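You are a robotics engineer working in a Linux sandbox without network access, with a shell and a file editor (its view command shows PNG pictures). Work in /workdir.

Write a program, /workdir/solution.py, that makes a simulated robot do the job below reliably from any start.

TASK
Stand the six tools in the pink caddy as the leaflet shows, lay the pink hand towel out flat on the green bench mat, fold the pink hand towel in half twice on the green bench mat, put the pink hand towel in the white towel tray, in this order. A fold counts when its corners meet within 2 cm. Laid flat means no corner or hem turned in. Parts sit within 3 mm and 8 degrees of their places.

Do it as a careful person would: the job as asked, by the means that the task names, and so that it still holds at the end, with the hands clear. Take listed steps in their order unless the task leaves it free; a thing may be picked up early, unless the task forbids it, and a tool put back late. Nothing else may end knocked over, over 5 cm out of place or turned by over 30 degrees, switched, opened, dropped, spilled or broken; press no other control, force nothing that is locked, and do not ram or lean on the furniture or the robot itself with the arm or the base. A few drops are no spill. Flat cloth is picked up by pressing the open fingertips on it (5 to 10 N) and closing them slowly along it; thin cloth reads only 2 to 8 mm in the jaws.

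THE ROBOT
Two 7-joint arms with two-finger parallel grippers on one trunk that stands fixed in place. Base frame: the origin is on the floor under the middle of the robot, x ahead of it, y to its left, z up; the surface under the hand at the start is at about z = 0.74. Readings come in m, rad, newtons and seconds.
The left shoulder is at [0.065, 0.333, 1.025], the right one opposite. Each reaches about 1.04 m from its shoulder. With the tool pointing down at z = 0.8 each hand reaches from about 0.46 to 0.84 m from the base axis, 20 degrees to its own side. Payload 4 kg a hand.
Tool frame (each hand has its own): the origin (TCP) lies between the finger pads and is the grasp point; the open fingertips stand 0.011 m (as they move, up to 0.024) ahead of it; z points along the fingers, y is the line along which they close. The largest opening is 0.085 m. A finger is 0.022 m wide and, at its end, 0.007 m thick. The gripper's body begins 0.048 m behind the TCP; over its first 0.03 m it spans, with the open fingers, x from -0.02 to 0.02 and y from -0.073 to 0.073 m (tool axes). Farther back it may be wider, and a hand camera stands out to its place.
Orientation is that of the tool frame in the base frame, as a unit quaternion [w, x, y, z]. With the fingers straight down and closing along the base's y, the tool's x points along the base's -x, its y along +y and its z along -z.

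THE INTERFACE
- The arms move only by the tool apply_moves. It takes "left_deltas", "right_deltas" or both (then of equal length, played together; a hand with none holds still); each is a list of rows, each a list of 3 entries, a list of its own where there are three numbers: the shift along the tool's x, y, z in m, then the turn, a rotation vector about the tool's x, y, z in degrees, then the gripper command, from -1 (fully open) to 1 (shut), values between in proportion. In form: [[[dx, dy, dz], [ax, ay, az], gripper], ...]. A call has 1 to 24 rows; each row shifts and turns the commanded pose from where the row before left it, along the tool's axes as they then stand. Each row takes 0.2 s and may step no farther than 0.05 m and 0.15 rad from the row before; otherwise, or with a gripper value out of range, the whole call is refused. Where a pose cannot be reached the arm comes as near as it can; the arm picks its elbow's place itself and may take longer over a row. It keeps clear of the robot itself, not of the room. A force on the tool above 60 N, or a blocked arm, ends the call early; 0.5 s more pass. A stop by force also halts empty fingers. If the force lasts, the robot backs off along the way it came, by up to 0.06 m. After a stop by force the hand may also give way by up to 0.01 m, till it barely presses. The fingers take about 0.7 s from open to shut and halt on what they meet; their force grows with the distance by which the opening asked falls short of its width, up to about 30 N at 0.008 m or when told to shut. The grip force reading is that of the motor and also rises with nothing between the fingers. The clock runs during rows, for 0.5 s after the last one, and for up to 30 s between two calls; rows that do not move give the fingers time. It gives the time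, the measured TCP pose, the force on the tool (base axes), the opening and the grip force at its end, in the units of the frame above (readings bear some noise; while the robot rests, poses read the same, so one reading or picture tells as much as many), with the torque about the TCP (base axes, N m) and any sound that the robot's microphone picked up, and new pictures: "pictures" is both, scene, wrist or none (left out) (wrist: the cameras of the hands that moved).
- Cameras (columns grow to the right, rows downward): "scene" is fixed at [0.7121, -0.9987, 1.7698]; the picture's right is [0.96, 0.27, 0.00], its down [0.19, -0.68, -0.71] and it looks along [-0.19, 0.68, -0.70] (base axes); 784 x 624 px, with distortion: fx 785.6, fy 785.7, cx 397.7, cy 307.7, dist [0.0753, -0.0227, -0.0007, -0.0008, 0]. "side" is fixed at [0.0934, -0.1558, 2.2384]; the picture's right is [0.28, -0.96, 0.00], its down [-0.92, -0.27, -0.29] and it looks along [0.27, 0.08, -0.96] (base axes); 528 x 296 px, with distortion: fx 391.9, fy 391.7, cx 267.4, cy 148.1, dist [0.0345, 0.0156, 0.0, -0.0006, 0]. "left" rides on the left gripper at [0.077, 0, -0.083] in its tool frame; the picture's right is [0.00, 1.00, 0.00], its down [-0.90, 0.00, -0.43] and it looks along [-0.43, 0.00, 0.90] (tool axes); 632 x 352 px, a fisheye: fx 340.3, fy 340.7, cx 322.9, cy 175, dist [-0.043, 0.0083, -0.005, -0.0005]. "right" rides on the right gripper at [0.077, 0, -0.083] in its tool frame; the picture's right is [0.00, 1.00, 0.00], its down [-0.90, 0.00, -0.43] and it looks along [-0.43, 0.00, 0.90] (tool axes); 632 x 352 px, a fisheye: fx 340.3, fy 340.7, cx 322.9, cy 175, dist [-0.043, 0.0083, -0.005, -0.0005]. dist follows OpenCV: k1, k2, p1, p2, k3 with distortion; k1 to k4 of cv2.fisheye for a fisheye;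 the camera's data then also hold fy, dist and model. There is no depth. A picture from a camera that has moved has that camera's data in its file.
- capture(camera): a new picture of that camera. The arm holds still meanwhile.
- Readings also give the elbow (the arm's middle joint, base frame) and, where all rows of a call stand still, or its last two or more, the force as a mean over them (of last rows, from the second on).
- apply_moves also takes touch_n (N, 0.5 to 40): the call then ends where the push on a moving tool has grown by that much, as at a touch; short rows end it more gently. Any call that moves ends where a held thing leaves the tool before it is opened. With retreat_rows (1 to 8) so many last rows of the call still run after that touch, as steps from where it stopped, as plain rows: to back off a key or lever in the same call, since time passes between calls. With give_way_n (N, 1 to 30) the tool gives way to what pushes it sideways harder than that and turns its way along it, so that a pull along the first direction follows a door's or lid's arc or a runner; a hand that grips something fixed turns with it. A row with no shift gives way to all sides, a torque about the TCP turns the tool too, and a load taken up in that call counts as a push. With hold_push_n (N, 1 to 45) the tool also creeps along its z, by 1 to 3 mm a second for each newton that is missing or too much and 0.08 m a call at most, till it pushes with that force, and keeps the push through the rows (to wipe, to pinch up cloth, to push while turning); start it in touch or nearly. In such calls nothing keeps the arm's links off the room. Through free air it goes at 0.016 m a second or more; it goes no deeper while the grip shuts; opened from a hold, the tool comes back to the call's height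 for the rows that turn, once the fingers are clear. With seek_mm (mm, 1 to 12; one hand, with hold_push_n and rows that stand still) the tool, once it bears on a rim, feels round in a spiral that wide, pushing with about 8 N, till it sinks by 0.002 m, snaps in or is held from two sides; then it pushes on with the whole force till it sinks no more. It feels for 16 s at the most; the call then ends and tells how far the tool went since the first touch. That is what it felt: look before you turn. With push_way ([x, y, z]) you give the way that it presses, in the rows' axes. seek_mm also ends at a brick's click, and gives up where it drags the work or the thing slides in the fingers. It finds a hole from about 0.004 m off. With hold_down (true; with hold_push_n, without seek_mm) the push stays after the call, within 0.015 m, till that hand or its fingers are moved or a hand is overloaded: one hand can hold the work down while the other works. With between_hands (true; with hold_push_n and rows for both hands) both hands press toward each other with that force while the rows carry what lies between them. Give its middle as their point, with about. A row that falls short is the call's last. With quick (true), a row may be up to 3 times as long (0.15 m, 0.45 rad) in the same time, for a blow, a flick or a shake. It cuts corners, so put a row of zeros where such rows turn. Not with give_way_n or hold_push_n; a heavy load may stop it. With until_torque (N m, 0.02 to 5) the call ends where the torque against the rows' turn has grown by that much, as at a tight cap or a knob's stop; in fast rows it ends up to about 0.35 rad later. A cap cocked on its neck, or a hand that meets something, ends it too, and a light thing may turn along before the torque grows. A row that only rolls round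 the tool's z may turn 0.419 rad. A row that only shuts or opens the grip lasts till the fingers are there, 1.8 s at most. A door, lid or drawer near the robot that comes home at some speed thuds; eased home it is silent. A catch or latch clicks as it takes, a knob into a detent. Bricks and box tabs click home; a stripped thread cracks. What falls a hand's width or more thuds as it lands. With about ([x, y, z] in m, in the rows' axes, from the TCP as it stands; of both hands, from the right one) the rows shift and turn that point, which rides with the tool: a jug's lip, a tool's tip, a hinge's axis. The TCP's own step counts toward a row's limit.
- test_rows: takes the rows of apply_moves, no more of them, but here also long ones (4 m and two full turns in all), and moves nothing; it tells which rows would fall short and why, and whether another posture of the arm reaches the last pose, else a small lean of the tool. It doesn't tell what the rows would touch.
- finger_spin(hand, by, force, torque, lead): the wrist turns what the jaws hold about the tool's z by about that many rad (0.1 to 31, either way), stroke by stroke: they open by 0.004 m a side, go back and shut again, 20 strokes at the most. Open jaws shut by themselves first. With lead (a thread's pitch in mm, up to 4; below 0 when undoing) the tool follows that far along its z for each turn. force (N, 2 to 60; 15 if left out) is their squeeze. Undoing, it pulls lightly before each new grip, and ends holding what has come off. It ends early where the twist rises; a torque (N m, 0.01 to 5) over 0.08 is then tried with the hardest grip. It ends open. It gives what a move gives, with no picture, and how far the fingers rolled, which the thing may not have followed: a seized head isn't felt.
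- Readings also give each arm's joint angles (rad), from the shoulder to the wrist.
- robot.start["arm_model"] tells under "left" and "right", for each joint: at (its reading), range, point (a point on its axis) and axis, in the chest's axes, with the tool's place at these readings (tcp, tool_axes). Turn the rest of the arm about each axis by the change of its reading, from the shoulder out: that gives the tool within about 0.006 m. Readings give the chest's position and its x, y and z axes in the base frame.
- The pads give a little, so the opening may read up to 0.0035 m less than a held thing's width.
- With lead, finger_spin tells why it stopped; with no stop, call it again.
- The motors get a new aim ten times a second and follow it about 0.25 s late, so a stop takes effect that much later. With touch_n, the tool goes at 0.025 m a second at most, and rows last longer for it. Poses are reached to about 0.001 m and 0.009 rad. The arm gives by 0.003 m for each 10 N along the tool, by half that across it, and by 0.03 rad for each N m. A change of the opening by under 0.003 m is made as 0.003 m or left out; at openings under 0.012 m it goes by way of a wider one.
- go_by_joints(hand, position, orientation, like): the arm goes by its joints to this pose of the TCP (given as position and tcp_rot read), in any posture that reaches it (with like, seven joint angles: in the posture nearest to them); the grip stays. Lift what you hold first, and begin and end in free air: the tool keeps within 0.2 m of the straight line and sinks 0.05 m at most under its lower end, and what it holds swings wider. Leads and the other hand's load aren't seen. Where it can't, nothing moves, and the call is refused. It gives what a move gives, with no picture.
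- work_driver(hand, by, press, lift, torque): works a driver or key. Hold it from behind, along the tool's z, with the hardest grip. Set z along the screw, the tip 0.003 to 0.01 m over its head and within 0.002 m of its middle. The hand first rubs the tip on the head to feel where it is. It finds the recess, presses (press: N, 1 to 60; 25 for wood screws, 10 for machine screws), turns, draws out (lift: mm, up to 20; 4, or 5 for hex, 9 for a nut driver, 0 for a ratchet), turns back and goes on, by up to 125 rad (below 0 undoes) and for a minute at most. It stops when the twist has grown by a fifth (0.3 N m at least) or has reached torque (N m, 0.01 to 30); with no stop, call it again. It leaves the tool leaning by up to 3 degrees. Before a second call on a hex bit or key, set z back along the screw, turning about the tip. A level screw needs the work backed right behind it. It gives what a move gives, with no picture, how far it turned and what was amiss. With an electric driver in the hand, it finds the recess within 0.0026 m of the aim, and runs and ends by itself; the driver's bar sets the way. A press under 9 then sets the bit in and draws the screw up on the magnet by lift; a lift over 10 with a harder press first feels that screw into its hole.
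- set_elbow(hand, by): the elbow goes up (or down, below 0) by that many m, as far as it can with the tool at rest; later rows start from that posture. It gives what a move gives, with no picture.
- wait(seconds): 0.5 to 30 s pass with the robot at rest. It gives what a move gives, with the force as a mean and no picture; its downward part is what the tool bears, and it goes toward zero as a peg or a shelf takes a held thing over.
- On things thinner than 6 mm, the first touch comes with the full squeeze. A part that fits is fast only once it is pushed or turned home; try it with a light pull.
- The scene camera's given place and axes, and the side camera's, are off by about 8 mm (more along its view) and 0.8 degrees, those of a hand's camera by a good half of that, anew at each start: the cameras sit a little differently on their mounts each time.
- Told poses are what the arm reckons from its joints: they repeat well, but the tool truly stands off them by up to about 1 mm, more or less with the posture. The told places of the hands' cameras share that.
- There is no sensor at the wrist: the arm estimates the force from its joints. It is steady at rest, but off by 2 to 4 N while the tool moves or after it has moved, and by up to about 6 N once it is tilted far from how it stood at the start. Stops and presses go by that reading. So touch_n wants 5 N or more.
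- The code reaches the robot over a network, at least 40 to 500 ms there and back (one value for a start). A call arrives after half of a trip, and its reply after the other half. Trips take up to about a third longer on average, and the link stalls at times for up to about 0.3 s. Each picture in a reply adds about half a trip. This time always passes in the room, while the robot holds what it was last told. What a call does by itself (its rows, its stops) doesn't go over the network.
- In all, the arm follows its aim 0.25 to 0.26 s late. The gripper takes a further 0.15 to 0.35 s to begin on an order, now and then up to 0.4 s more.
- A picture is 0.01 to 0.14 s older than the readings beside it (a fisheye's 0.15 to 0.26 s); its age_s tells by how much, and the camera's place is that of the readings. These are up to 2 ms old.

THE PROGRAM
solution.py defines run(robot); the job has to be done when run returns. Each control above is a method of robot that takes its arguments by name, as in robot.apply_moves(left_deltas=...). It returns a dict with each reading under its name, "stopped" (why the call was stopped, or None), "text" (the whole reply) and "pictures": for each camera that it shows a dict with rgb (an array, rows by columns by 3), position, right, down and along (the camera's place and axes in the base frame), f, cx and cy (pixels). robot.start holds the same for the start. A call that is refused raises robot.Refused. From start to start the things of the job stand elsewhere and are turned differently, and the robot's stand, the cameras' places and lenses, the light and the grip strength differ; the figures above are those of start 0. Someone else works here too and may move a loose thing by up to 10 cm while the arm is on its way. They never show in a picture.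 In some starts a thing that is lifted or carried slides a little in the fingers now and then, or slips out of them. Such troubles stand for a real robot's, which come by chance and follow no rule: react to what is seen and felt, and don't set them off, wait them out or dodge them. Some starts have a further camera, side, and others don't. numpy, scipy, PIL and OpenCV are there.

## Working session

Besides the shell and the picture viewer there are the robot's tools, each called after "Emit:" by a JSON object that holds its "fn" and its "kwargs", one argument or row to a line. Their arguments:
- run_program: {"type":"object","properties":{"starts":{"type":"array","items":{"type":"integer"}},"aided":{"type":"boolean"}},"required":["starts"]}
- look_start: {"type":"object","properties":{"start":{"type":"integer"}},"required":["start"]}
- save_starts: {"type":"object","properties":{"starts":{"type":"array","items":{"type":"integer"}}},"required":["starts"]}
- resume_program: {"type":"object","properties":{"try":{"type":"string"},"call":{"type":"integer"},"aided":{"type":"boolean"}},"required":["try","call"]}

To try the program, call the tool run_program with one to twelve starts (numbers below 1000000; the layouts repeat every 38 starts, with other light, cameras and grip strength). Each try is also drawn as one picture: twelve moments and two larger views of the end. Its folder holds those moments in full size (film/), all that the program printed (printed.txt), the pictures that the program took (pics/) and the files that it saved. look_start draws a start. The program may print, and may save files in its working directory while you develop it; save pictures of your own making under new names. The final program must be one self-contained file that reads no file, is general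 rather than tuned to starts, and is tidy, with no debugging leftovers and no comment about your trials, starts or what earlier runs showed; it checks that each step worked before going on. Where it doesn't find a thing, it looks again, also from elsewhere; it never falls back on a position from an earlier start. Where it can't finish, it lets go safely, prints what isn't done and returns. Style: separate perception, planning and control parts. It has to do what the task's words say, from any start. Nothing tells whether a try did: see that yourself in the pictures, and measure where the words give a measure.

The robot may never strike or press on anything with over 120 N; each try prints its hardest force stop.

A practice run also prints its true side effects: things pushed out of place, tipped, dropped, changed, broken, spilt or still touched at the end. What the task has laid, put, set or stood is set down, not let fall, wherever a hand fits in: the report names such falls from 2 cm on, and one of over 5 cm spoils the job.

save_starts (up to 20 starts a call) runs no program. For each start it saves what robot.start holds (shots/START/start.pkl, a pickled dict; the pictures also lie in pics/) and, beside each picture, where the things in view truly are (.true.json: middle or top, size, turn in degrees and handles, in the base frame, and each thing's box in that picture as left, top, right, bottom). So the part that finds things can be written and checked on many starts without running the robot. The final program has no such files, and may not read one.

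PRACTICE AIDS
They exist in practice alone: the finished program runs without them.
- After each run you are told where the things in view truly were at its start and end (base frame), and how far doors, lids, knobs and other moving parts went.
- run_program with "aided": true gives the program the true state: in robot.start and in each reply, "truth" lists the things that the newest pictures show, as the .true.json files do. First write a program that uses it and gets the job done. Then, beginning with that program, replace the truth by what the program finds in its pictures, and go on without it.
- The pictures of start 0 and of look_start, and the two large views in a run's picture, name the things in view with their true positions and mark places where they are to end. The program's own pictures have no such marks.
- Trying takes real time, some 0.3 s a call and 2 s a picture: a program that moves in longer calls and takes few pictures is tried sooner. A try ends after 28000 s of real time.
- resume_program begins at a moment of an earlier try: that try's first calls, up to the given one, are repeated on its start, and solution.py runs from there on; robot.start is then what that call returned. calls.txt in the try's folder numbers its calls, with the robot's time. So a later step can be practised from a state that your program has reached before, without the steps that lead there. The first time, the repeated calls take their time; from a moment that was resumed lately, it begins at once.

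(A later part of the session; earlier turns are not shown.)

```bash
cd /workdir; wc -l src/*.py; cat src/d_cloth.py
```

```text
   111 src/a_core.py
   253 src/b_model.py
     1 src/b_model0.py
   103 src/c_cam.py
   173 src/c_find.py
   151 src/c_fit.py
   181 src/c_towel.py
   456 src/d_cloth.py
    99 src/d_kin.py
   268 src/d_plan.py
   182 src/e_rig.py
   233 src/e_tools.py
   254 src/e_towel.py
    10 src/f_run.py
  2475 total


# ---------------------------------------------------------------- pinching and laying cloth

PINCH_OPENING, PACKET_OPENING, HOVER, WIPE = 0.05, 0.06, 0.06, 0.025
HEM_INSET, SIDE_INSET = PINCH_OPENING / 2 + 0.01, 0.014
PITCHES = (0, 12, -12, 24, -24)
FARTHEST_HANG, HANDY_REACH, SKEW = 0.21, 0.5, 2.2


@dataclass
class Pinch:
    """Where on the towel a hand takes hold: for each turn off the best closing line, the place.

    The best closing line has the heading outward, toward the edge that will lead. With a lean
    the rear finger stands lower than the front one.
    """
    outward: float
    places: dict
    side: int = 0
    layers: int = 1
    opening: float = PINCH_OPENING
    lean: float = 0.0

    @property
    def point(self):
        return next(iter(self.places.values()))


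@dataclass
class Lay:
    """How hanging cloth of some length is laid: the hands go the way and end about a point, at most span apart.

    They start so far back that the lower hem is dragged a little, which keeps it from turning under.
    At the end the pinched pleat is wiped out, and the cloth so much farther ahead.
    """
    end: np.ndarray
    way: float
    length: float
    span: float
    drag: float
    wipes, tilts, leans = True, (0, 15, 30, 45, -15), (0,) * 9

    def curve(self, side, span):
        """The fingertips' way on one side (1 is left, going forward)."""
        share = np.linspace(1, 0, 8)
        back = np.r_[(self.length + self.drag) * share * (0.55 + 0.45 * share), 0.0]
        xy = self.end + side * span / 2 * direction(self.way + 90) - np.outer(back, direction(self.way))
        return np.c_[xy, BENCH_Z + np.r_[0.025 + self.length * share, 0.006 + CLOTH]]

    def lifting(self, pose, top):
        halfway = pose.toward(top, 0.5)
        return [pose.raised(0.05), halfway.raised(min(0.05, 0.5 * (top.p[2] - pose.p[2]))), top]

    def leaving(self, R, opening):
        """How a hand with these axes lets go: its two shifts, and the opening."""
        ahead = at_height(direction(self.way), 0.0)
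        return opening / 2 * R[:, 1] * np.sign(R[:, 1] @ ahead), WIPE * ahead, opening + 0.005


@dataclass
class Stowing:
    """How the folded towel is drawn by its crease over the tray's rim, to lie about a middle.

    The hand leans back meanwhile. This keeps the bend that the layers have at the pinch, so they do not shear.
    """
    middle: np.ndarray
    way: float
    lean: float
    span, wipes, tilts = 0.0, False, (0,)

    @property
    def leans(self):
        return self.lean * np.array([1, 1, 1, 1, 0.7, 0.3])

    def curve(self, side, span):
        ahead = [-0.112, -0.062, -0.032, -0.007, 0.018, 0.04]
        height = np.array([0.07, 0.07, 0.065, 0.052, 0.038, 0.028])
        return np.c_[self.middle + np.outer(ahead, direction(self.way)), BENCH_Z + height]

    def lifting(self, pose, top):
        R = leaning(pose.R, heading(pose.R[:2, 1] * np.sign(pose.R[:2, 1] @ direction(self.way))), 0.8 * self.lean)
        return [by_fingertips(pose.to_world(UP * fingertip_reach(0.0)) + 0.055 * UP, R), top]

    def leaving(self, R, opening):
        ahead = at_height(direction(self.way), 0.0)
        return 0.015 * ahead + 0.004 * UP, 0.012 * ahead + 0.02 * UP, 0.035


@dataclass
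class Fold:
    """The measures of a fold.

    The layers are pinched at an inset from the side, by leaning hands. These come down to a height
    over the bench, short of the mirror image of their pinches by what the crease takes up.
    """
    layers: int
    opening: float
    hem: float
    inset: float
    lean: float
    height: float
    short: float
    release: float
    brush: tuple

    @property
    def slide(self):
        return self.opening / 2 - 0.004


FIRST_FOLDS = (Fold(1, 0.026, 0.008, 0.022, 4, 0.021, 0.009, 0.021, ((0.015, 0.004), (0.015, 0.015))),
               Fold(1, 0.04, 0.014, 0.024, 4, 0.024, 0.013, 0.026, ((0.026, 0.005), (0.015, 0.015))))
SECOND_FOLD = Fold(2, 0.05, 0.017, 0.086, 8, 0.035, 0.0165, 0.03, ((0.045, -0.005), (0.015, 0.015)))


@dataclass
class Turnover:
    """How an edge is laid on the opposite one: on each side the fingertips go in an arc from their start.

    The goals are the corners that stay down, and the skew (degrees) turns the upper half against them.
    At the end the fingers open a little and brush the hem forward, so that it falls flat.
    """
    fold: Fold
    way: float
    length: float
    skew: float
    starts: dict
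    goals: dict
    wipes, tilts, leans = False, Lay.tilts, Lay.leans

    @property
    def span(self):
        return np.linalg.norm(self.starts[max(self.starts)] - self.starts[min(self.starts)])

    def end(self, side):
        start, across = self.starts[side], direction(self.way + 90)
        reach = self.goals[side] - side * self.fold.inset * across - start
        end = start + 2 * reach - (self.length + self.fold.short) * unit(reach)
        pivot = np.mean(list(self.goals.values()), axis=0) - 0.75 * self.length * direction(self.way)
        return pivot + rot("z", self.skew)[:2, :2] @ (end - pivot)

    def curve(self, side, span):
        angle, travel = np.radians(np.linspace(0, 180, 9)), self.end(side) - self.starts[side]
        free = self.length - 2 * (self.fold.hem + self.fold.slide) - 0.01
        height = np.linspace(0.012, self.fold.height, 9) + 0.36 * free * np.sin(angle)
        return np.c_[self.starts[side] + np.outer((1 - np.cos(angle)) / 2, travel), BENCH_Z + height]

    def lifting(self, pose, top):
        return [top]

    def leaving(self, R, opening):
        ahead = at_height(direction(self.way), 0.0)
        return *(along * ahead + up * UP for along, up in self.fold.brush), self.fold.release


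def leaning(R, way, lean):
    """These axes of a hand, with its fingers turned toward the way by so many degrees."""
    return rot(at_height(direction(way - 90), 0.0), lean) @ R


def by_fingertips(point, R, opening=0.0):
    """The hand's pose with the middle of its fingertips at the point."""
    return Pose(point - R[:, 2] * fingertip_reach(opening), R)


@dataclass
class Hold:
    """One hand's part in a carry: its pinch and pose there, its side, and its axes at the top and end of the lay."""
    pinch: Pinch
    pose: Pose
    top: np.ndarray
    end: np.ndarray
    cost: float

    def lifting(self, lay, span):
        return lay.lifting(self.pose, self.laying(lay, span)[0])

    def laying(self, lay, span):
        points = lay.curve(self.pinch.side, span)
        shares = np.clip(np.linspace(0, 1.2, len(points)), 0, 1)
        axes = (Pose(np.zeros(3), self.top).toward(Pose(np.zeros(3), self.end), share).R for share in shares)
        return [by_fingertips(point, leaning(R, lay.way, lean)) for point, R, lean in zip(points, axes, lay.leans)]


def above(arm, pose):
    """The pose raised over all things."""
    return arm.within_reach(pose.raised(CEILING + 0.03 - pose.p[2]))


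def aside(arm, pose):
    """The pose raised over all things, and toward the arm's own side."""
    return arm.within_reach(above(arm, pose).shifted([0, 0.08 * np.sign(arm.shoulder[1]), 0]))


def at_ease(arm, pose):
    q = arm.posture(pose)
    return q is not None and arm.joint_margin(q) > 0.1 and q[3] > 0.25


def ways_to_hold(around, pinch, lay, span):
    """The holds that one hand can take at a pinch and keep through the lay, with their postures; the best first."""
    arm, curve = around.arm, lay.curve(pinch.side, lay.span)

    def suits(R, k, shift=0.0):
        return at_ease(arm, by_fingertips(curve[k] + shift, leaning(R, lay.way, lay.leans[k])))

    choices = itertools.product(pinch.places, (90, -90), PITCHES)
    for turn, flip, pitch in sorted(choices, key=lambda choice: 1.5 * abs(choice[0]) + abs(choice[2])):
        R = leaning(hand_axes(pinch.outward + turn + flip, pitch), pinch.outward, pinch.lean)
        height = BENCH_Z + pinch.layers * CLOTH * (0.5 if pinch.lean else 1.0) + 0.011 * abs(R[2, 0])
        pose = by_fingertips(at_height(pinch.places[turn], height), R, pinch.opening)
        if not (at_ease(arm, pose) and at_ease(arm, pose.raised(HOVER))):
            continue
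        yaw = lay.way + turn + flip
        beyond = sum(lay.leaving(hand_axes(yaw), pinch.opening)[:2])
        tops = (rot("y", -tilt) @ hand_axes(yaw, pitch) for tilt in lay.tilts)
        top = next((R for R in tops if suits(R, 0)), None)
        ends = (hand_axes(yaw, end_pitch) for end_pitch in (pitch,) + PITCHES)
        end = next((R for R in ends if suits(R, -2) and suits(R, -1, beyond)), None)
        if top is not None and end is not None:
            hold = Hold(pinch, pose, top, end, (1.5 * abs(turn) + abs(pitch)) / 20)
            postures = postures_along(around, hold, lay, span)
            if postures is not None:
                yield hold, postures


def postures_along(around, hold, lay, span):
    """The arm's postures at the poses of a carry, or None."""
    arm, opening, laying = around.arm, hold.pinch.opening, hold.laying(lay, lay.span)
    *shifts, last_opening = lay.leaving(hold.end, opening)
    stages = [(pose, opening) for pose in (above(arm, hold.pose), hold.pose.raised(HOVER), hold.pose)]
    stages += [(pose, 0.01) for pose in hold.lifting(lay, span) + laying[2::2]]
    stages += [(laying[-1].shifted(sum(shifts) - 0.006 * UP), last_opening)]
    return postures_through(around, stages)


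def postures_through(around, stages):
    """The arm's postures at these poses and openings, where it can follow them and keeps clear; else None."""
    arm = around.arm
    q, postures = arm.posture(stages[0][0]), []
    for pose, _ in stages:
        steps = None if q is None else arm.follow(q, [pose])
        if steps is None or arm.joint_margin(steps[-1]) < 0.08 or steps[-1][3] < 0.2:
            return None
        q = steps[-1]
        postures.append((pose, q))
    for (pose, q), (_, width) in zip(postures, stages):
        hand = {gripper(width): ORIGIN}
        if min(around.gap(pose, hand, q), around.leaflet_gap(pose, hand) + 0.03) < 0.002:
            return None
    for (start, _), (goal, width) in zip(stages, stages[1:]):
        shares = np.linspace(0, 1, steps_between(start, goal, 0.02, 0.2) + 1)[1:-1]
        if any(around.gap(start.toward(goal, share), {gripper(width): ORIGIN}) < 0.002 for share in shares):
            return None
    return postures


def hands_apart(arms, first, second):
    hand = gripper(PINCH_OPENING)
    return all(gap_of_balls(arms[0].balls(qa), arms[1].balls(qb)) > 0.01 and gap_between(hand, a, hand, b) > 0.012
               for (a, qa), (b, qb) in zip(first, second))


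def plan_carry(arounds, pinches, lay):
    """How the hands take hold at one or two pinches, so that they can lift the towel and lay it; or None."""
    if not all(pinch.places for pinch in pinches):
        return None
    span = np.linalg.norm(pinches[0].point - pinches[-1].point)
    leftward = math.cos(math.radians(lay.way)) * (pinches[0].side - pinches[-1].side) / 2
    orders = [HANDS, HANDS[::-1]][::1 if leftward > 0 else -1][:1 if abs(leftward) > 0.7 else 2]
    for hands in orders:
        options = [list(itertools.islice(ways_to_hold(arounds[hand], pinch, lay, span), 8 if span else 1))
                   for hand, pinch in zip(hands, pinches)]
        for choice in sorted(itertools.product(*options), key=lambda choice: sum(hold.cost for hold, _ in choice)):
            if not span or hands_apart([arounds[hand].arm for hand in hands], choice[0][1], choice[1][1]):
                return {hand: hold for hand, (hold, _) in zip(hands, choice)}, lay
    return None


def first_carry(arounds, wishes):
    """The plan for the first of these pinches and lays that the arms can do, or None."""
    return next(filter(None, (plan_carry(arounds, pinches, lay) for pinches, lay in wishes)), None)


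# ---------------------------------------------------------------- spreading, folding and stowing


def plan_peeling(arounds, sheet, hem_way, place, opening):
    """The carry that takes only the upper layer of the folded towel, by its hem, and lays the towel out; or None."""
    k = sheet.toward(hem_way)
    along, outward = unit(sheet.edges[k]), heading(sheet.edges[k]) - 90
    pinches = [Pinch(outward, {0: sheet.corners[(k + (side > 0)) % 4] - side * 0.03 * along - 0.04 * direction(outward)},
                     side, 2, opening) for side in (-1, 1)]
    lays = lays_of_spreading(arounds["left"].mat, place, abs(wrap(outward)) < 120)
    return first_carry(arounds, ((pinches, lay) for lay in lays))


def plan_spread_place(things):
    """Where the open towel is clear of all things and lies best on the mat: its middle and its turn."""
    rim = at_height(box(TOWEL_LENGTH, TOWEL_WIDTH), 0.0)
    rim = np.r_[rim, points_along(rim, np.roll(rim, -1, axis=0), 0.01)[0]]
    shifts = Chart((-0.035, -0.08), (-0.01, 0.1), 0.005).xy.reshape(-1, 2)
    best, most = None, -np.inf
    for turn in range(-30, 31, 3):
        points = things[MAT].p[:2] + shifts[:, None] + (rim @ rot("z", turn).T)[:, :2]
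        room = np.min([off_footprint(*thing, points).min(axis=1) for thing in without(things).items()], axis=0)
        overhang = off_footprint(MAT, things[MAT], points).max(axis=1)
        merit = (2 * np.minimum(room, 0.012) + 0.5 * np.minimum(room, 0.035) - np.maximum(overhang, -0.01)
                 - 0.1 * np.linalg.norm(shifts - [-0.02, 0], axis=1) - 1e-4 * abs(turn))
        if merit.max() > most:
            best, most = (things[MAT].p[:2] + shifts[merit.argmax()], turn), merit.max()
    return best


def place_for_fingers(outline, tip, outward):
    """The place nearest to the tip at which both open fingertips stand on the cloth, or None."""
    chart = Chart(tip.point - 0.11, tip.point + 0.11, 0.001)
    mask = cv2.fillPoly(np.zeros(chart.xy.shape[:2], np.float32), [np.round(chart.index(outline)).astype(np.int32)], 1)
    places = chart.xy[40:-40, 40:-40].reshape(-1, 2)
    soles = [along * direction(outward) + across * direction(outward + 90)
             for along in (-HEM_INSET, 0, HEM_INSET) for across in (-SIDE_INSET, SIDE_INSET)]
    places = places[np.all([sample(mask, chart.index(places + sole)) > 0.5 for sole in soles], axis=0)]
    return places[np.linalg.norm(places - tip.point, axis=1).argmin()] if len(places) else None


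def pinch_at_tip(outline, tip, outward, side=0):
    places = {turn: place_for_fingers(outline, tip, outward + turn) for turn in (0, 20, -20, 40, -40, 65, -65)}
    return Pinch(outward, {turn: place for turn, place in places.items() if place is not None}, side)


def edges_to_take(outline, tips):
    """Pairs of tips that may be the ends of a short edge, each with a merit and the edge's outward heading."""
    found = []
    for first, second in itertools.permutations(tips, 2):
        edge = second.point - first.point
        length, outward = np.linalg.norm(edge), heading(edge) - 90
        beyond = ((outline - first.point) @ direction(outward)).max()
        if 0.11 < length < TOWEL_WIDTH + 0.015 and beyond < 0.06:
            unlike = sum(abs(tip.angle - 90) for tip in (first, second))
            found.append((0.5 * length - 0.001 * unlike - 1.5 * beyond, first, second, wrap(outward)))
    return found


def lays_of_spreading(mat, place, away):
    """Ways to lay the hanging towel at the place, going away from the robot or toward it; the best first."""
    middle, turn = place
    way, length = turn + (0 if away else 180), TOWEL_LENGTH - HEM_INSET - PINCH_OPENING / 2
    end = middle + (length - TOWEL_LENGTH / 2 - WIPE) * direction(way)
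    if away:
        options = [(end - short * direction(way), drag) for short in (0, 0.015, 0.03) for drag in (0.08, 0.05)]
    else:
        end = end + (end[0] + length - mat.p[0] - FARTHEST_HANG) * direction(way)
        options = [(end + drag * direction(way), drag) for drag in (0.03, 0.015, 0.0)]
    return [Lay(end, way, length, TOWEL_WIDTH - 2 * SIDE_INSET, drag) for end, drag in options]


def plan_spreading(arounds, outline, place, away):
    """A carry that takes the towel by the ends of a short edge and lays it out at the place.

    Away tells whether its far edge is to be preferred, or its near one. Where no edge can be had,
    one hand draws out a tip.
    """
    mat, tips = arounds["left"].mat, tips_of(outline)
    edges = edges_to_take(outline, tips)
    edges.sort(key=lambda edge: -edge[0] - 0.06 * math.cos(math.radians(edge[3])) * (1 if away else -1))

    def wishes():
        for _, first, second, outward in edges[:4]:
            pinches = [pinch_at_tip(outline, tip, outward + np.clip(wrap(along - 90 - outward), -40, 40), side)
                       for tip, along, side in ((first, first.going, -1), (second, second.coming, 1))]
            for lay in lays_of_spreading(mat, place, abs(outward) < 120):
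                yield pinches, lay
        for tip in sorted(tips, key=lambda tip: abs(tip.angle - 90)):
            lay = Lay(place[0] + 0.11 * direction(place[1]), place[1], 0.3, 0.0, 0.03)
            yield [pinch_at_tip(outline, tip, tip.outward)], lay

    return first_carry(arounds, wishes())


def plan_turnover(arounds, sheet, fold, way, sides, draw, skew=0.0):
    """The carry that draws the towel back and turns its rear edge over on the one that faces the way; or None.

    The edge is taken at its left (side 1), its right (-1) or both. The rear fingers stand just off the hem,
    so that it rides up between the jaws, while the front ones slide the towel back.
    """
    right_front, left_front, left_back, right_back = np.roll(sheet.corners, -sheet.toward(way), axis=0)
    ahead, left = unit(right_front + left_front - left_back - right_back), unit(left_back - right_back)
    corners = {1: (left_back, left_front), -1: (right_back, right_front)}
    points = {side: corners[side][0] - side * fold.inset * left + fold.hem * ahead for side in sides}
    length = TOWEL_LENGTH if fold.layers == 1 else np.linalg.norm(np.subtract(*corners[sides[0]]))
    lay = Turnover(fold, heading(ahead), length, skew, {side: points[side] - draw * ahead for side in sides},
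                   {side: corners[side][1] - (fold.slide + draw) * ahead for side in sides})
    pinches = [Pinch(lay.way, {0: points[side]}, side, fold.layers, fold.opening, fold.lean) for side in sides]
    return plan_carry(arounds, pinches, lay)


def plan_second_fold(arounds, sheet, first_way, way):
    """One hand takes both layers, on the side of the hems."""
    side = int(np.sign(wrap(first_way - way)))
    plans = (plan_turnover(arounds, sheet, SECOND_FOLD, way, [side], draw) for draw in (0.0, 0.04))
    return next(filter(None, plans), None)


def sheet_at(middle, turn, length, width):
    corners = at_height(box(length, width), 0.0) @ rot("z", turn).T
    return Sheet(middle + points_along(corners, np.roll(corners, -1, axis=0), OUTLINE_STEP)[0][:, :2])


def plan_folding(arounds, sheet, fold):
    """The carry of the first fold and the way of the second, such that the arms can do both; or None.

    The second fold pushes the inner layers out, so the first lays its half a little toward the second's way.
    """
    k = int((sheet.sides[:2] + sheet.sides[2:]).argmax())
    away = wrap(heading(sheet.edges[k] - sheet.edges[k + 2]), 180)
    options = [(way, draw, sheet.middle + (TOWEL_LENGTH / 4 - fold.slide - draw) * direction(way))
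               for way in (away, away + 180) for draw in np.arange(0, 0.13, 0.03)]
    options.sort(key=lambda option: abs(option[2][0] - HANDY_REACH) + 1.2 * option[1])
    for leeway, second, (way, draw, place) in itertools.product((1, 0), (away + 90, away - 90), options):
        strips = (sheet_at(place + leeway * shift, away, TOWEL_LENGTH / 2, TOWEL_WIDTH) for shift in box(0.03, 0.016))
        if all(plan_second_fold(arounds, strip, way, second) for strip in strips):
            plan = plan_turnover(arounds, sheet, fold, way, [1, -1], draw, SKEW * np.sign(wrap(second - way)))
            if plan:
                return plan, second
    return None


def plan_stowing(arounds, sheet, open_way, tray):
    """The carry that takes the folded towel into the tray, if its last crease faces that way; or None.

    All layers are pinched, with one finger just off the crease.
    """
    k = sheet.toward(open_way + 180)
    outward = heading(sheet.edges[k]) - 90
    point = sheet.corners[k] + sheet.edges[k] / 2 - 0.022 * direction(outward)
    if abs(wrap(tray.yaw - outward)) > 35:
        return None
    pinch = Pinch(outward, {0: point}, 0, 4, PACKET_OPENING, -11)
    return first_carry(arounds, (([pinch], Stowing(tray.p[:2], tray.yaw, lean)) for lean in (38, 30, 20, 10)))


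def plan_sliding(arounds, sheet, hem_way, places, turn):
    """The hand and its poses that, pressing on the folded towel, slide it along the places and turn it; or None.

    It turns at the first of the places, which has the room for that.
    """
    stops = [(sheet.middle, 0.0)] + [(places[0], share * turn) for share in np.linspace(0, 1, 5)]
    stops += [(place, turn) for place in places[1:]]
    for pitch, hand, flip in itertools.product(PITCHES[:3], HANDS, (90, -90)):
        around, height = arounds[hand], BENCH_Z + 4 * CLOTH + 0.011 * abs(math.sin(math.radians(pitch)))
        path = [by_fingertips(at_height(place, height), hand_axes(hem_way + flip + turned, pitch), FULL_OPENING)
                for place, turned in stops]
        if postures_through(around, [(pose, FULL_OPENING) for pose in [above(around.arm, path[0])] + path]):
            return hand, path
    return None
```

```bash
cd /workdir; cat src/e_towel.py; cat src/f_run.py
```

```text
# ---------------------------------------------------------------- the towel


class TowelJob:
    """Spreads the towel, folds it twice and puts it in the tray."""

    def __init__(self, bench):
        self.bench, self.rig, self.things = bench, bench.rig, bench.things
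        self.view, self.place, self.away = None, None, True
        self.ways = []

    def arounds(self, *ignored):
        things = {shape: pose for shape, pose in self.things.items() if shape not in ignored}
        return {hand: Surroundings(self.rig.arms[hand], things) for hand in HANDS}

    @property
    def top(self):
        """The height at which the towel's outline lies."""
        return BENCH_Z + (1, 2, 4)[len(self.ways)] * CLOTH

    def look(self, target=None, eye="left"):
        """The towel as it lies, seen from above."""
        if target is None:
            target = self.things[MAT].p[:2] if self.place is None else self.place[0]
        self.bench.park(other(eye))
        views = []
        for yaw, height in ((180, 0.5), (180, 0.55), (90, 0.5), (270, 0.5)):
            view = self.bench.look_at(eye, target, yaw, height, 8)
            if view is None:
                continue
            views.append(view)
            outline = towel_outline([view], self.things[MAT], self.top)
            if outline is not None:
                if seen_whole(outline, view):
                    self.view = view
                    return Sheet(outline)
                target = (outline.min(axis=0) + outline.max(axis=0)) / 2
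        outline = towel_outline(views, self.things[MAT], self.top) if views else None
        if outline is None:
            raise Setback("the towel was not found")
        self.view = views[-1]
        return Sheet(outline)

    def find_tray(self):
        """Finds the tray in the last view, or else by further looks."""
        mat = self.things[MAT]
        targets = [(mat.p + [0, -0.25, 0], yaw) for yaw in (180, 90, 270)]
        self.things[TRAY] = find_tray(self.view, mat) or self.bench.search(
            "left", lambda view: find_tray(view, mat), targets, "tray")

    def holding(self, hands):
        return [hand for hand in hands if self.rig.width(hand) > 0.0015]

    def pinch(self, poses, push=8):
        """Presses the open fingertips on the cloth and closes them along it."""
        rig = self.rig
        rig.glide({hand: [pose.raised(0.014)] for hand, pose in poses.items()}, step=0.02)
        rig.glide({hand: [pose.raised(-0.002)] for hand, pose in poses.items()}, step=0.004, touch_n=10)
        rig.set_fingers(poses, None, rows=5, rest=0, hold_push_n=push)
        rig.set_fingers(poses, 0.0, rows=5, rest=0, hold_push_n=push)
        for _ in range(2):
            if self.shift(dict.fromkeys(poses, 0.008 * UP), step=0.004, rest=2):
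                break

    def approach(self, holds, height=HOVER):
        """Brings the open hands over their pinches; two of them come the last part together, each from its side."""
        bench, arms = self.bench, self.rig.arms
        self.rig.set_fingers(holds, max(hold.pinch.opening for hold in holds.values()), rest=0)
        if len(holds) == 1:
            bench.park(other(*holds))
        for hand in sorted(holds):
            bench.travel(hand, (aside if len(holds) == 2 else above)(arms[hand], holds[hand].pose))
        self.rig.glide({hand: [above(arms[hand], hold.pose), hold.pose.raised(height)] for hand, hold in holds.items()})

    def take_hold(self, holds, push=8):
        """Pinches the towel with each of the hands; one that gets nothing tries again. True if all hold it."""
        rig = self.rig
        opening = max(hold.pinch.opening for hold in holds.values())
        empty = list(holds)
        for attempt in range(2):
            if attempt:
                rig.set_fingers(empty, opening)
            self.pinch({hand: holds[hand].pose for hand in empty}, push)
            empty = [hand for hand in holds if hand not in self.holding(holds)]
            if not empty:
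                return True
        rig.glide({hand: [hold.pose.raised(0.008)] for hand, hold in holds.items()}, step=0.01)
        rig.set_fingers(holds, opening, rows=3)
        self.lift_off(holds)
        return False

    def shift(self, shifts, opening=None, **manner):
        return self.rig.glide({hand: [self.rig.aims[hand].shifted(by)] for hand, by in shifts.items()}, opening, **manner)

    def lift_off(self, hands):
        """Takes the hands up from the cloth; two of them then part."""
        rig = self.rig
        rig.glide({hand: [rig.arms[hand].within_reach(rig.aims[hand].raised(HOVER))] for hand in hands}, step=0.02)
        if len(hands) == 2:
            rig.glide({hand: [place(rig.arms[hand], rig.aims[hand]) for place in (above, aside)] for hand in hands})

    def let_go(self, holds, lay):
        """Wipes the pinched pleat out as the fingers open, or else tips it forward."""
        moves = {hand: lay.leaving(hold.end, hold.pinch.opening) for hand, hold in holds.items()}
        first, second, openings = ({hand: move[k] for hand, move in moves.items()} for k in range(3))
        if lay.wipes:
            self.shift(dict.fromkeys(holds, -0.012 * UP), step=0.004, touch_n=7)
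            self.shift(first, max(openings.values()), rows=8, rest=1, hold_push_n=6)
            self.shift(second, step=0.006, hold_push_n=6)
        else:
            self.rig.set_fingers(holds, max(openings.values()), rows=2, rest=2)
            self.shift(first, step=0.008)
            self.shift(second, step=0.008)
        self.lift_off(holds)

    def carry(self, holds, lay, push=8):
        """Pinches the towel, lifts it till it hangs free, draws it taut and lays it."""
        rig = self.rig
        self.approach(holds)
        if not self.take_hold(holds, push):
            return
        points = [hold.pose.to_world(UP * fingertip_reach(0.0)) for hold in holds.values()]
        span = min(np.linalg.norm(points[0] - points[-1]), lay.span)
        rig.glide({hand: hold.lifting(lay, span) for hand, hold in holds.items()}, step=0.025, rest=1)
        if lay.span > span + 0.002 and len(self.holding(holds)) == 2:
            if rig.glide({hand: hold.laying(lay, lay.span)[:1] for hand, hold in holds.items()}, step=0.004, touch_n=5):
                span = lay.span
            else:
                tips = [rig.pose(hand).to_world(UP * fingertip_reach(0.0)) for hand in HANDS]
                span = np.linalg.norm(tips[0] - tips[1]) - 0.006
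        rig.glide({hand: hold.laying(lay, span) for hand, hold in holds.items()}, step=0.025)
        self.let_go(holds, lay)

    def corner_offset(self, hand, corner, way, lay, side):
        """How far from its expected place the hand's camera shows a corner at the end that faces the way."""
        return corner_offset(self.rig.look(hand), corner, direction(way), side * direction(lay.way + 90),
                             lay.fold.inset, BENCH_Z + lay.fold.layers * CLOTH)

    def turn_over(self, holds, lay):
        """Pinches an edge, carries it over and brushes its hem open; each hand aims by its own camera.

        False if the edge was not where it had been, or could not be gripped.
        """
        rig = self.rig
        self.approach(holds, 0.105)
        for hand, hold in holds.items():
            side = hold.pinch.side
            corner = hold.pinch.point - lay.fold.hem * direction(lay.way) + side * lay.fold.inset * direction(lay.way + 90)
            offset = self.corner_offset(hand, corner, lay.way + 180, lay, side)
            if offset is None:
                self.lift_off(holds)
                return False
            hold.pose, lay.starts[side] = hold.pose.shifted(at_height(offset, 0.0)), lay.starts[side] + offset
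        if not self.take_hold(holds):
            return False
        rig.glide({hand: hold.laying(lay, lay.span)[:5] for hand, hold in holds.items()}, step=0.018, rest=1)
        for hand, hold in holds.items():
            side = hold.pinch.side
            offset = self.corner_offset(hand, lay.goals[side], lay.way, lay, side)
            if offset is not None:
                lay.goals[side] = lay.goals[side] + offset
        rig.glide({hand: hold.laying(lay, lay.span)[5:] for hand, hold in holds.items()}, step=0.018)
        self.let_go(holds, lay)
        return True

    def calibrate(self):
        """Finds how the right hand's camera sits, from views of the mat from three sides."""
        self.bench.park("left")
        views = self.bench.look_round("right", self.things[MAT].p + [-0.07, -0.05, 0], (0, -90, 180), 0.3)
        if len(views) > 1:
            self.rig.mount_errors["right"] = calibrate(views, self.things, [MAT])[0]

    def lies_flat(self, sheet):
        return (sheet.is_flat() and off_footprint(MAT, self.things[MAT], sheet.outline).max() < 0.012
                and not has_flap(self.view, sheet, self.top))

    def spread(self, sheet):
        """Takes the towel by one edge after the other till it lies flat on the mat."""
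        self.ways = []
        for _ in range(8):
            if self.lies_flat(sheet):
                return sheet
            plan = plan_spreading(self.arounds(), sheet.outline, self.place, self.away)
            if plan is None:
                raise Setback("the towel cannot be gripped where it lies")
            self.away = abs(wrap(plan[1].way)) > 90
            self.carry(*plan)
            sheet = self.look()
        raise Setback("the towel does not lie flat")

    def fold_once(self, sheet):
        """Folds the flat towel. Gives it as it then lies, and the way for the second fold."""
        for fold in FIRST_FOLDS + FIRST_FOLDS[-1:]:
            plan = plan_folding(self.arounds(), sheet, fold)
            if plan is None:
                raise Setback("the towel cannot be folded where it lies")
            (holds, lay), second_way = plan
            if self.turn_over(holds, lay):
                self.ways = [lay.way]
                return self.look(), second_way
            sheet = self.spread(self.look())
        raise Setback("the towel's hem could not be gripped")

    def fold_again(self, sheet, way):
        """Folds the once folded towel. Gives it as it then lies."""
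        for _ in range(3):
            plans = (plan_second_fold(self.arounds(), sheet, self.ways[0], way + turn) for turn in (0, 180))
            plan = next(filter(None, plans), None)
            if plan is None:
                raise Setback("the towel cannot be folded a second time where it lies")
            if self.turn_over(*plan):
                self.ways.append(plan[1].way)
                return self.look()
            sheet = self.look()
            if not sheet.is_folded(1):
                break
        return sheet

    def is_neat(self, sheet):
        """Whether the towel lies folded twice with its corners together."""
        return (len(self.ways) == 2 and sheet.is_folded(2) and not has_flap(self.view, sheet, self.top)
                and corner_spread(self.view, sheet, self.ways[1], self.ways[0], self.top) < FOLD_TOLERANCE)

    def move_packet(self, pinch, plan):
        if plan is None:
            raise Setback("the folded towel cannot be gripped where it lies")
        self.carry(*plan)
        self.ways = [way + plan[1].way - pinch.outward for way in self.ways]

    def stow(self, sheet):
        for _ in range(1):
            self.find_tray()
            tray = self.things[TRAY]
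            pinch = pinch_at_crease(sheet, *self.ways, tray)
            self.move_packet(pinch, plan_stowing(self.arounds(TRAY), pinch, tray))
            sheet = self.look(tray.p[:2], "right" if tray.p[1] < -0.15 else "left")
            self.is_neat(sheet)

    def run(self):
        for shape in [shape for shape in self.things if shape.name == "towel"]:
            del self.things[shape]
        self.calibrate()
        sheet = self.look()
        self.things[MAT] = find_mat([self.view]) or self.things[MAT]
        self.find_tray()
        self.place = plan_spread_place(self.things)
        sheet, second_way = self.fold_once(self.spread(sheet))
        if not sheet.is_folded(1):
            raise Setback("bad first fold")
        sheet = self.fold_again(sheet, second_way)
        self.is_neat(sheet)
        self.stow(sheet)


def run(robot):
    bench = Bench(Rig(robot))
    try:
        bench.find_mat()
        CaddyJob(bench).run()
        TowelJob(bench).run()
    except Setback as setback:
        print(f"Not done: {setback}.")
```

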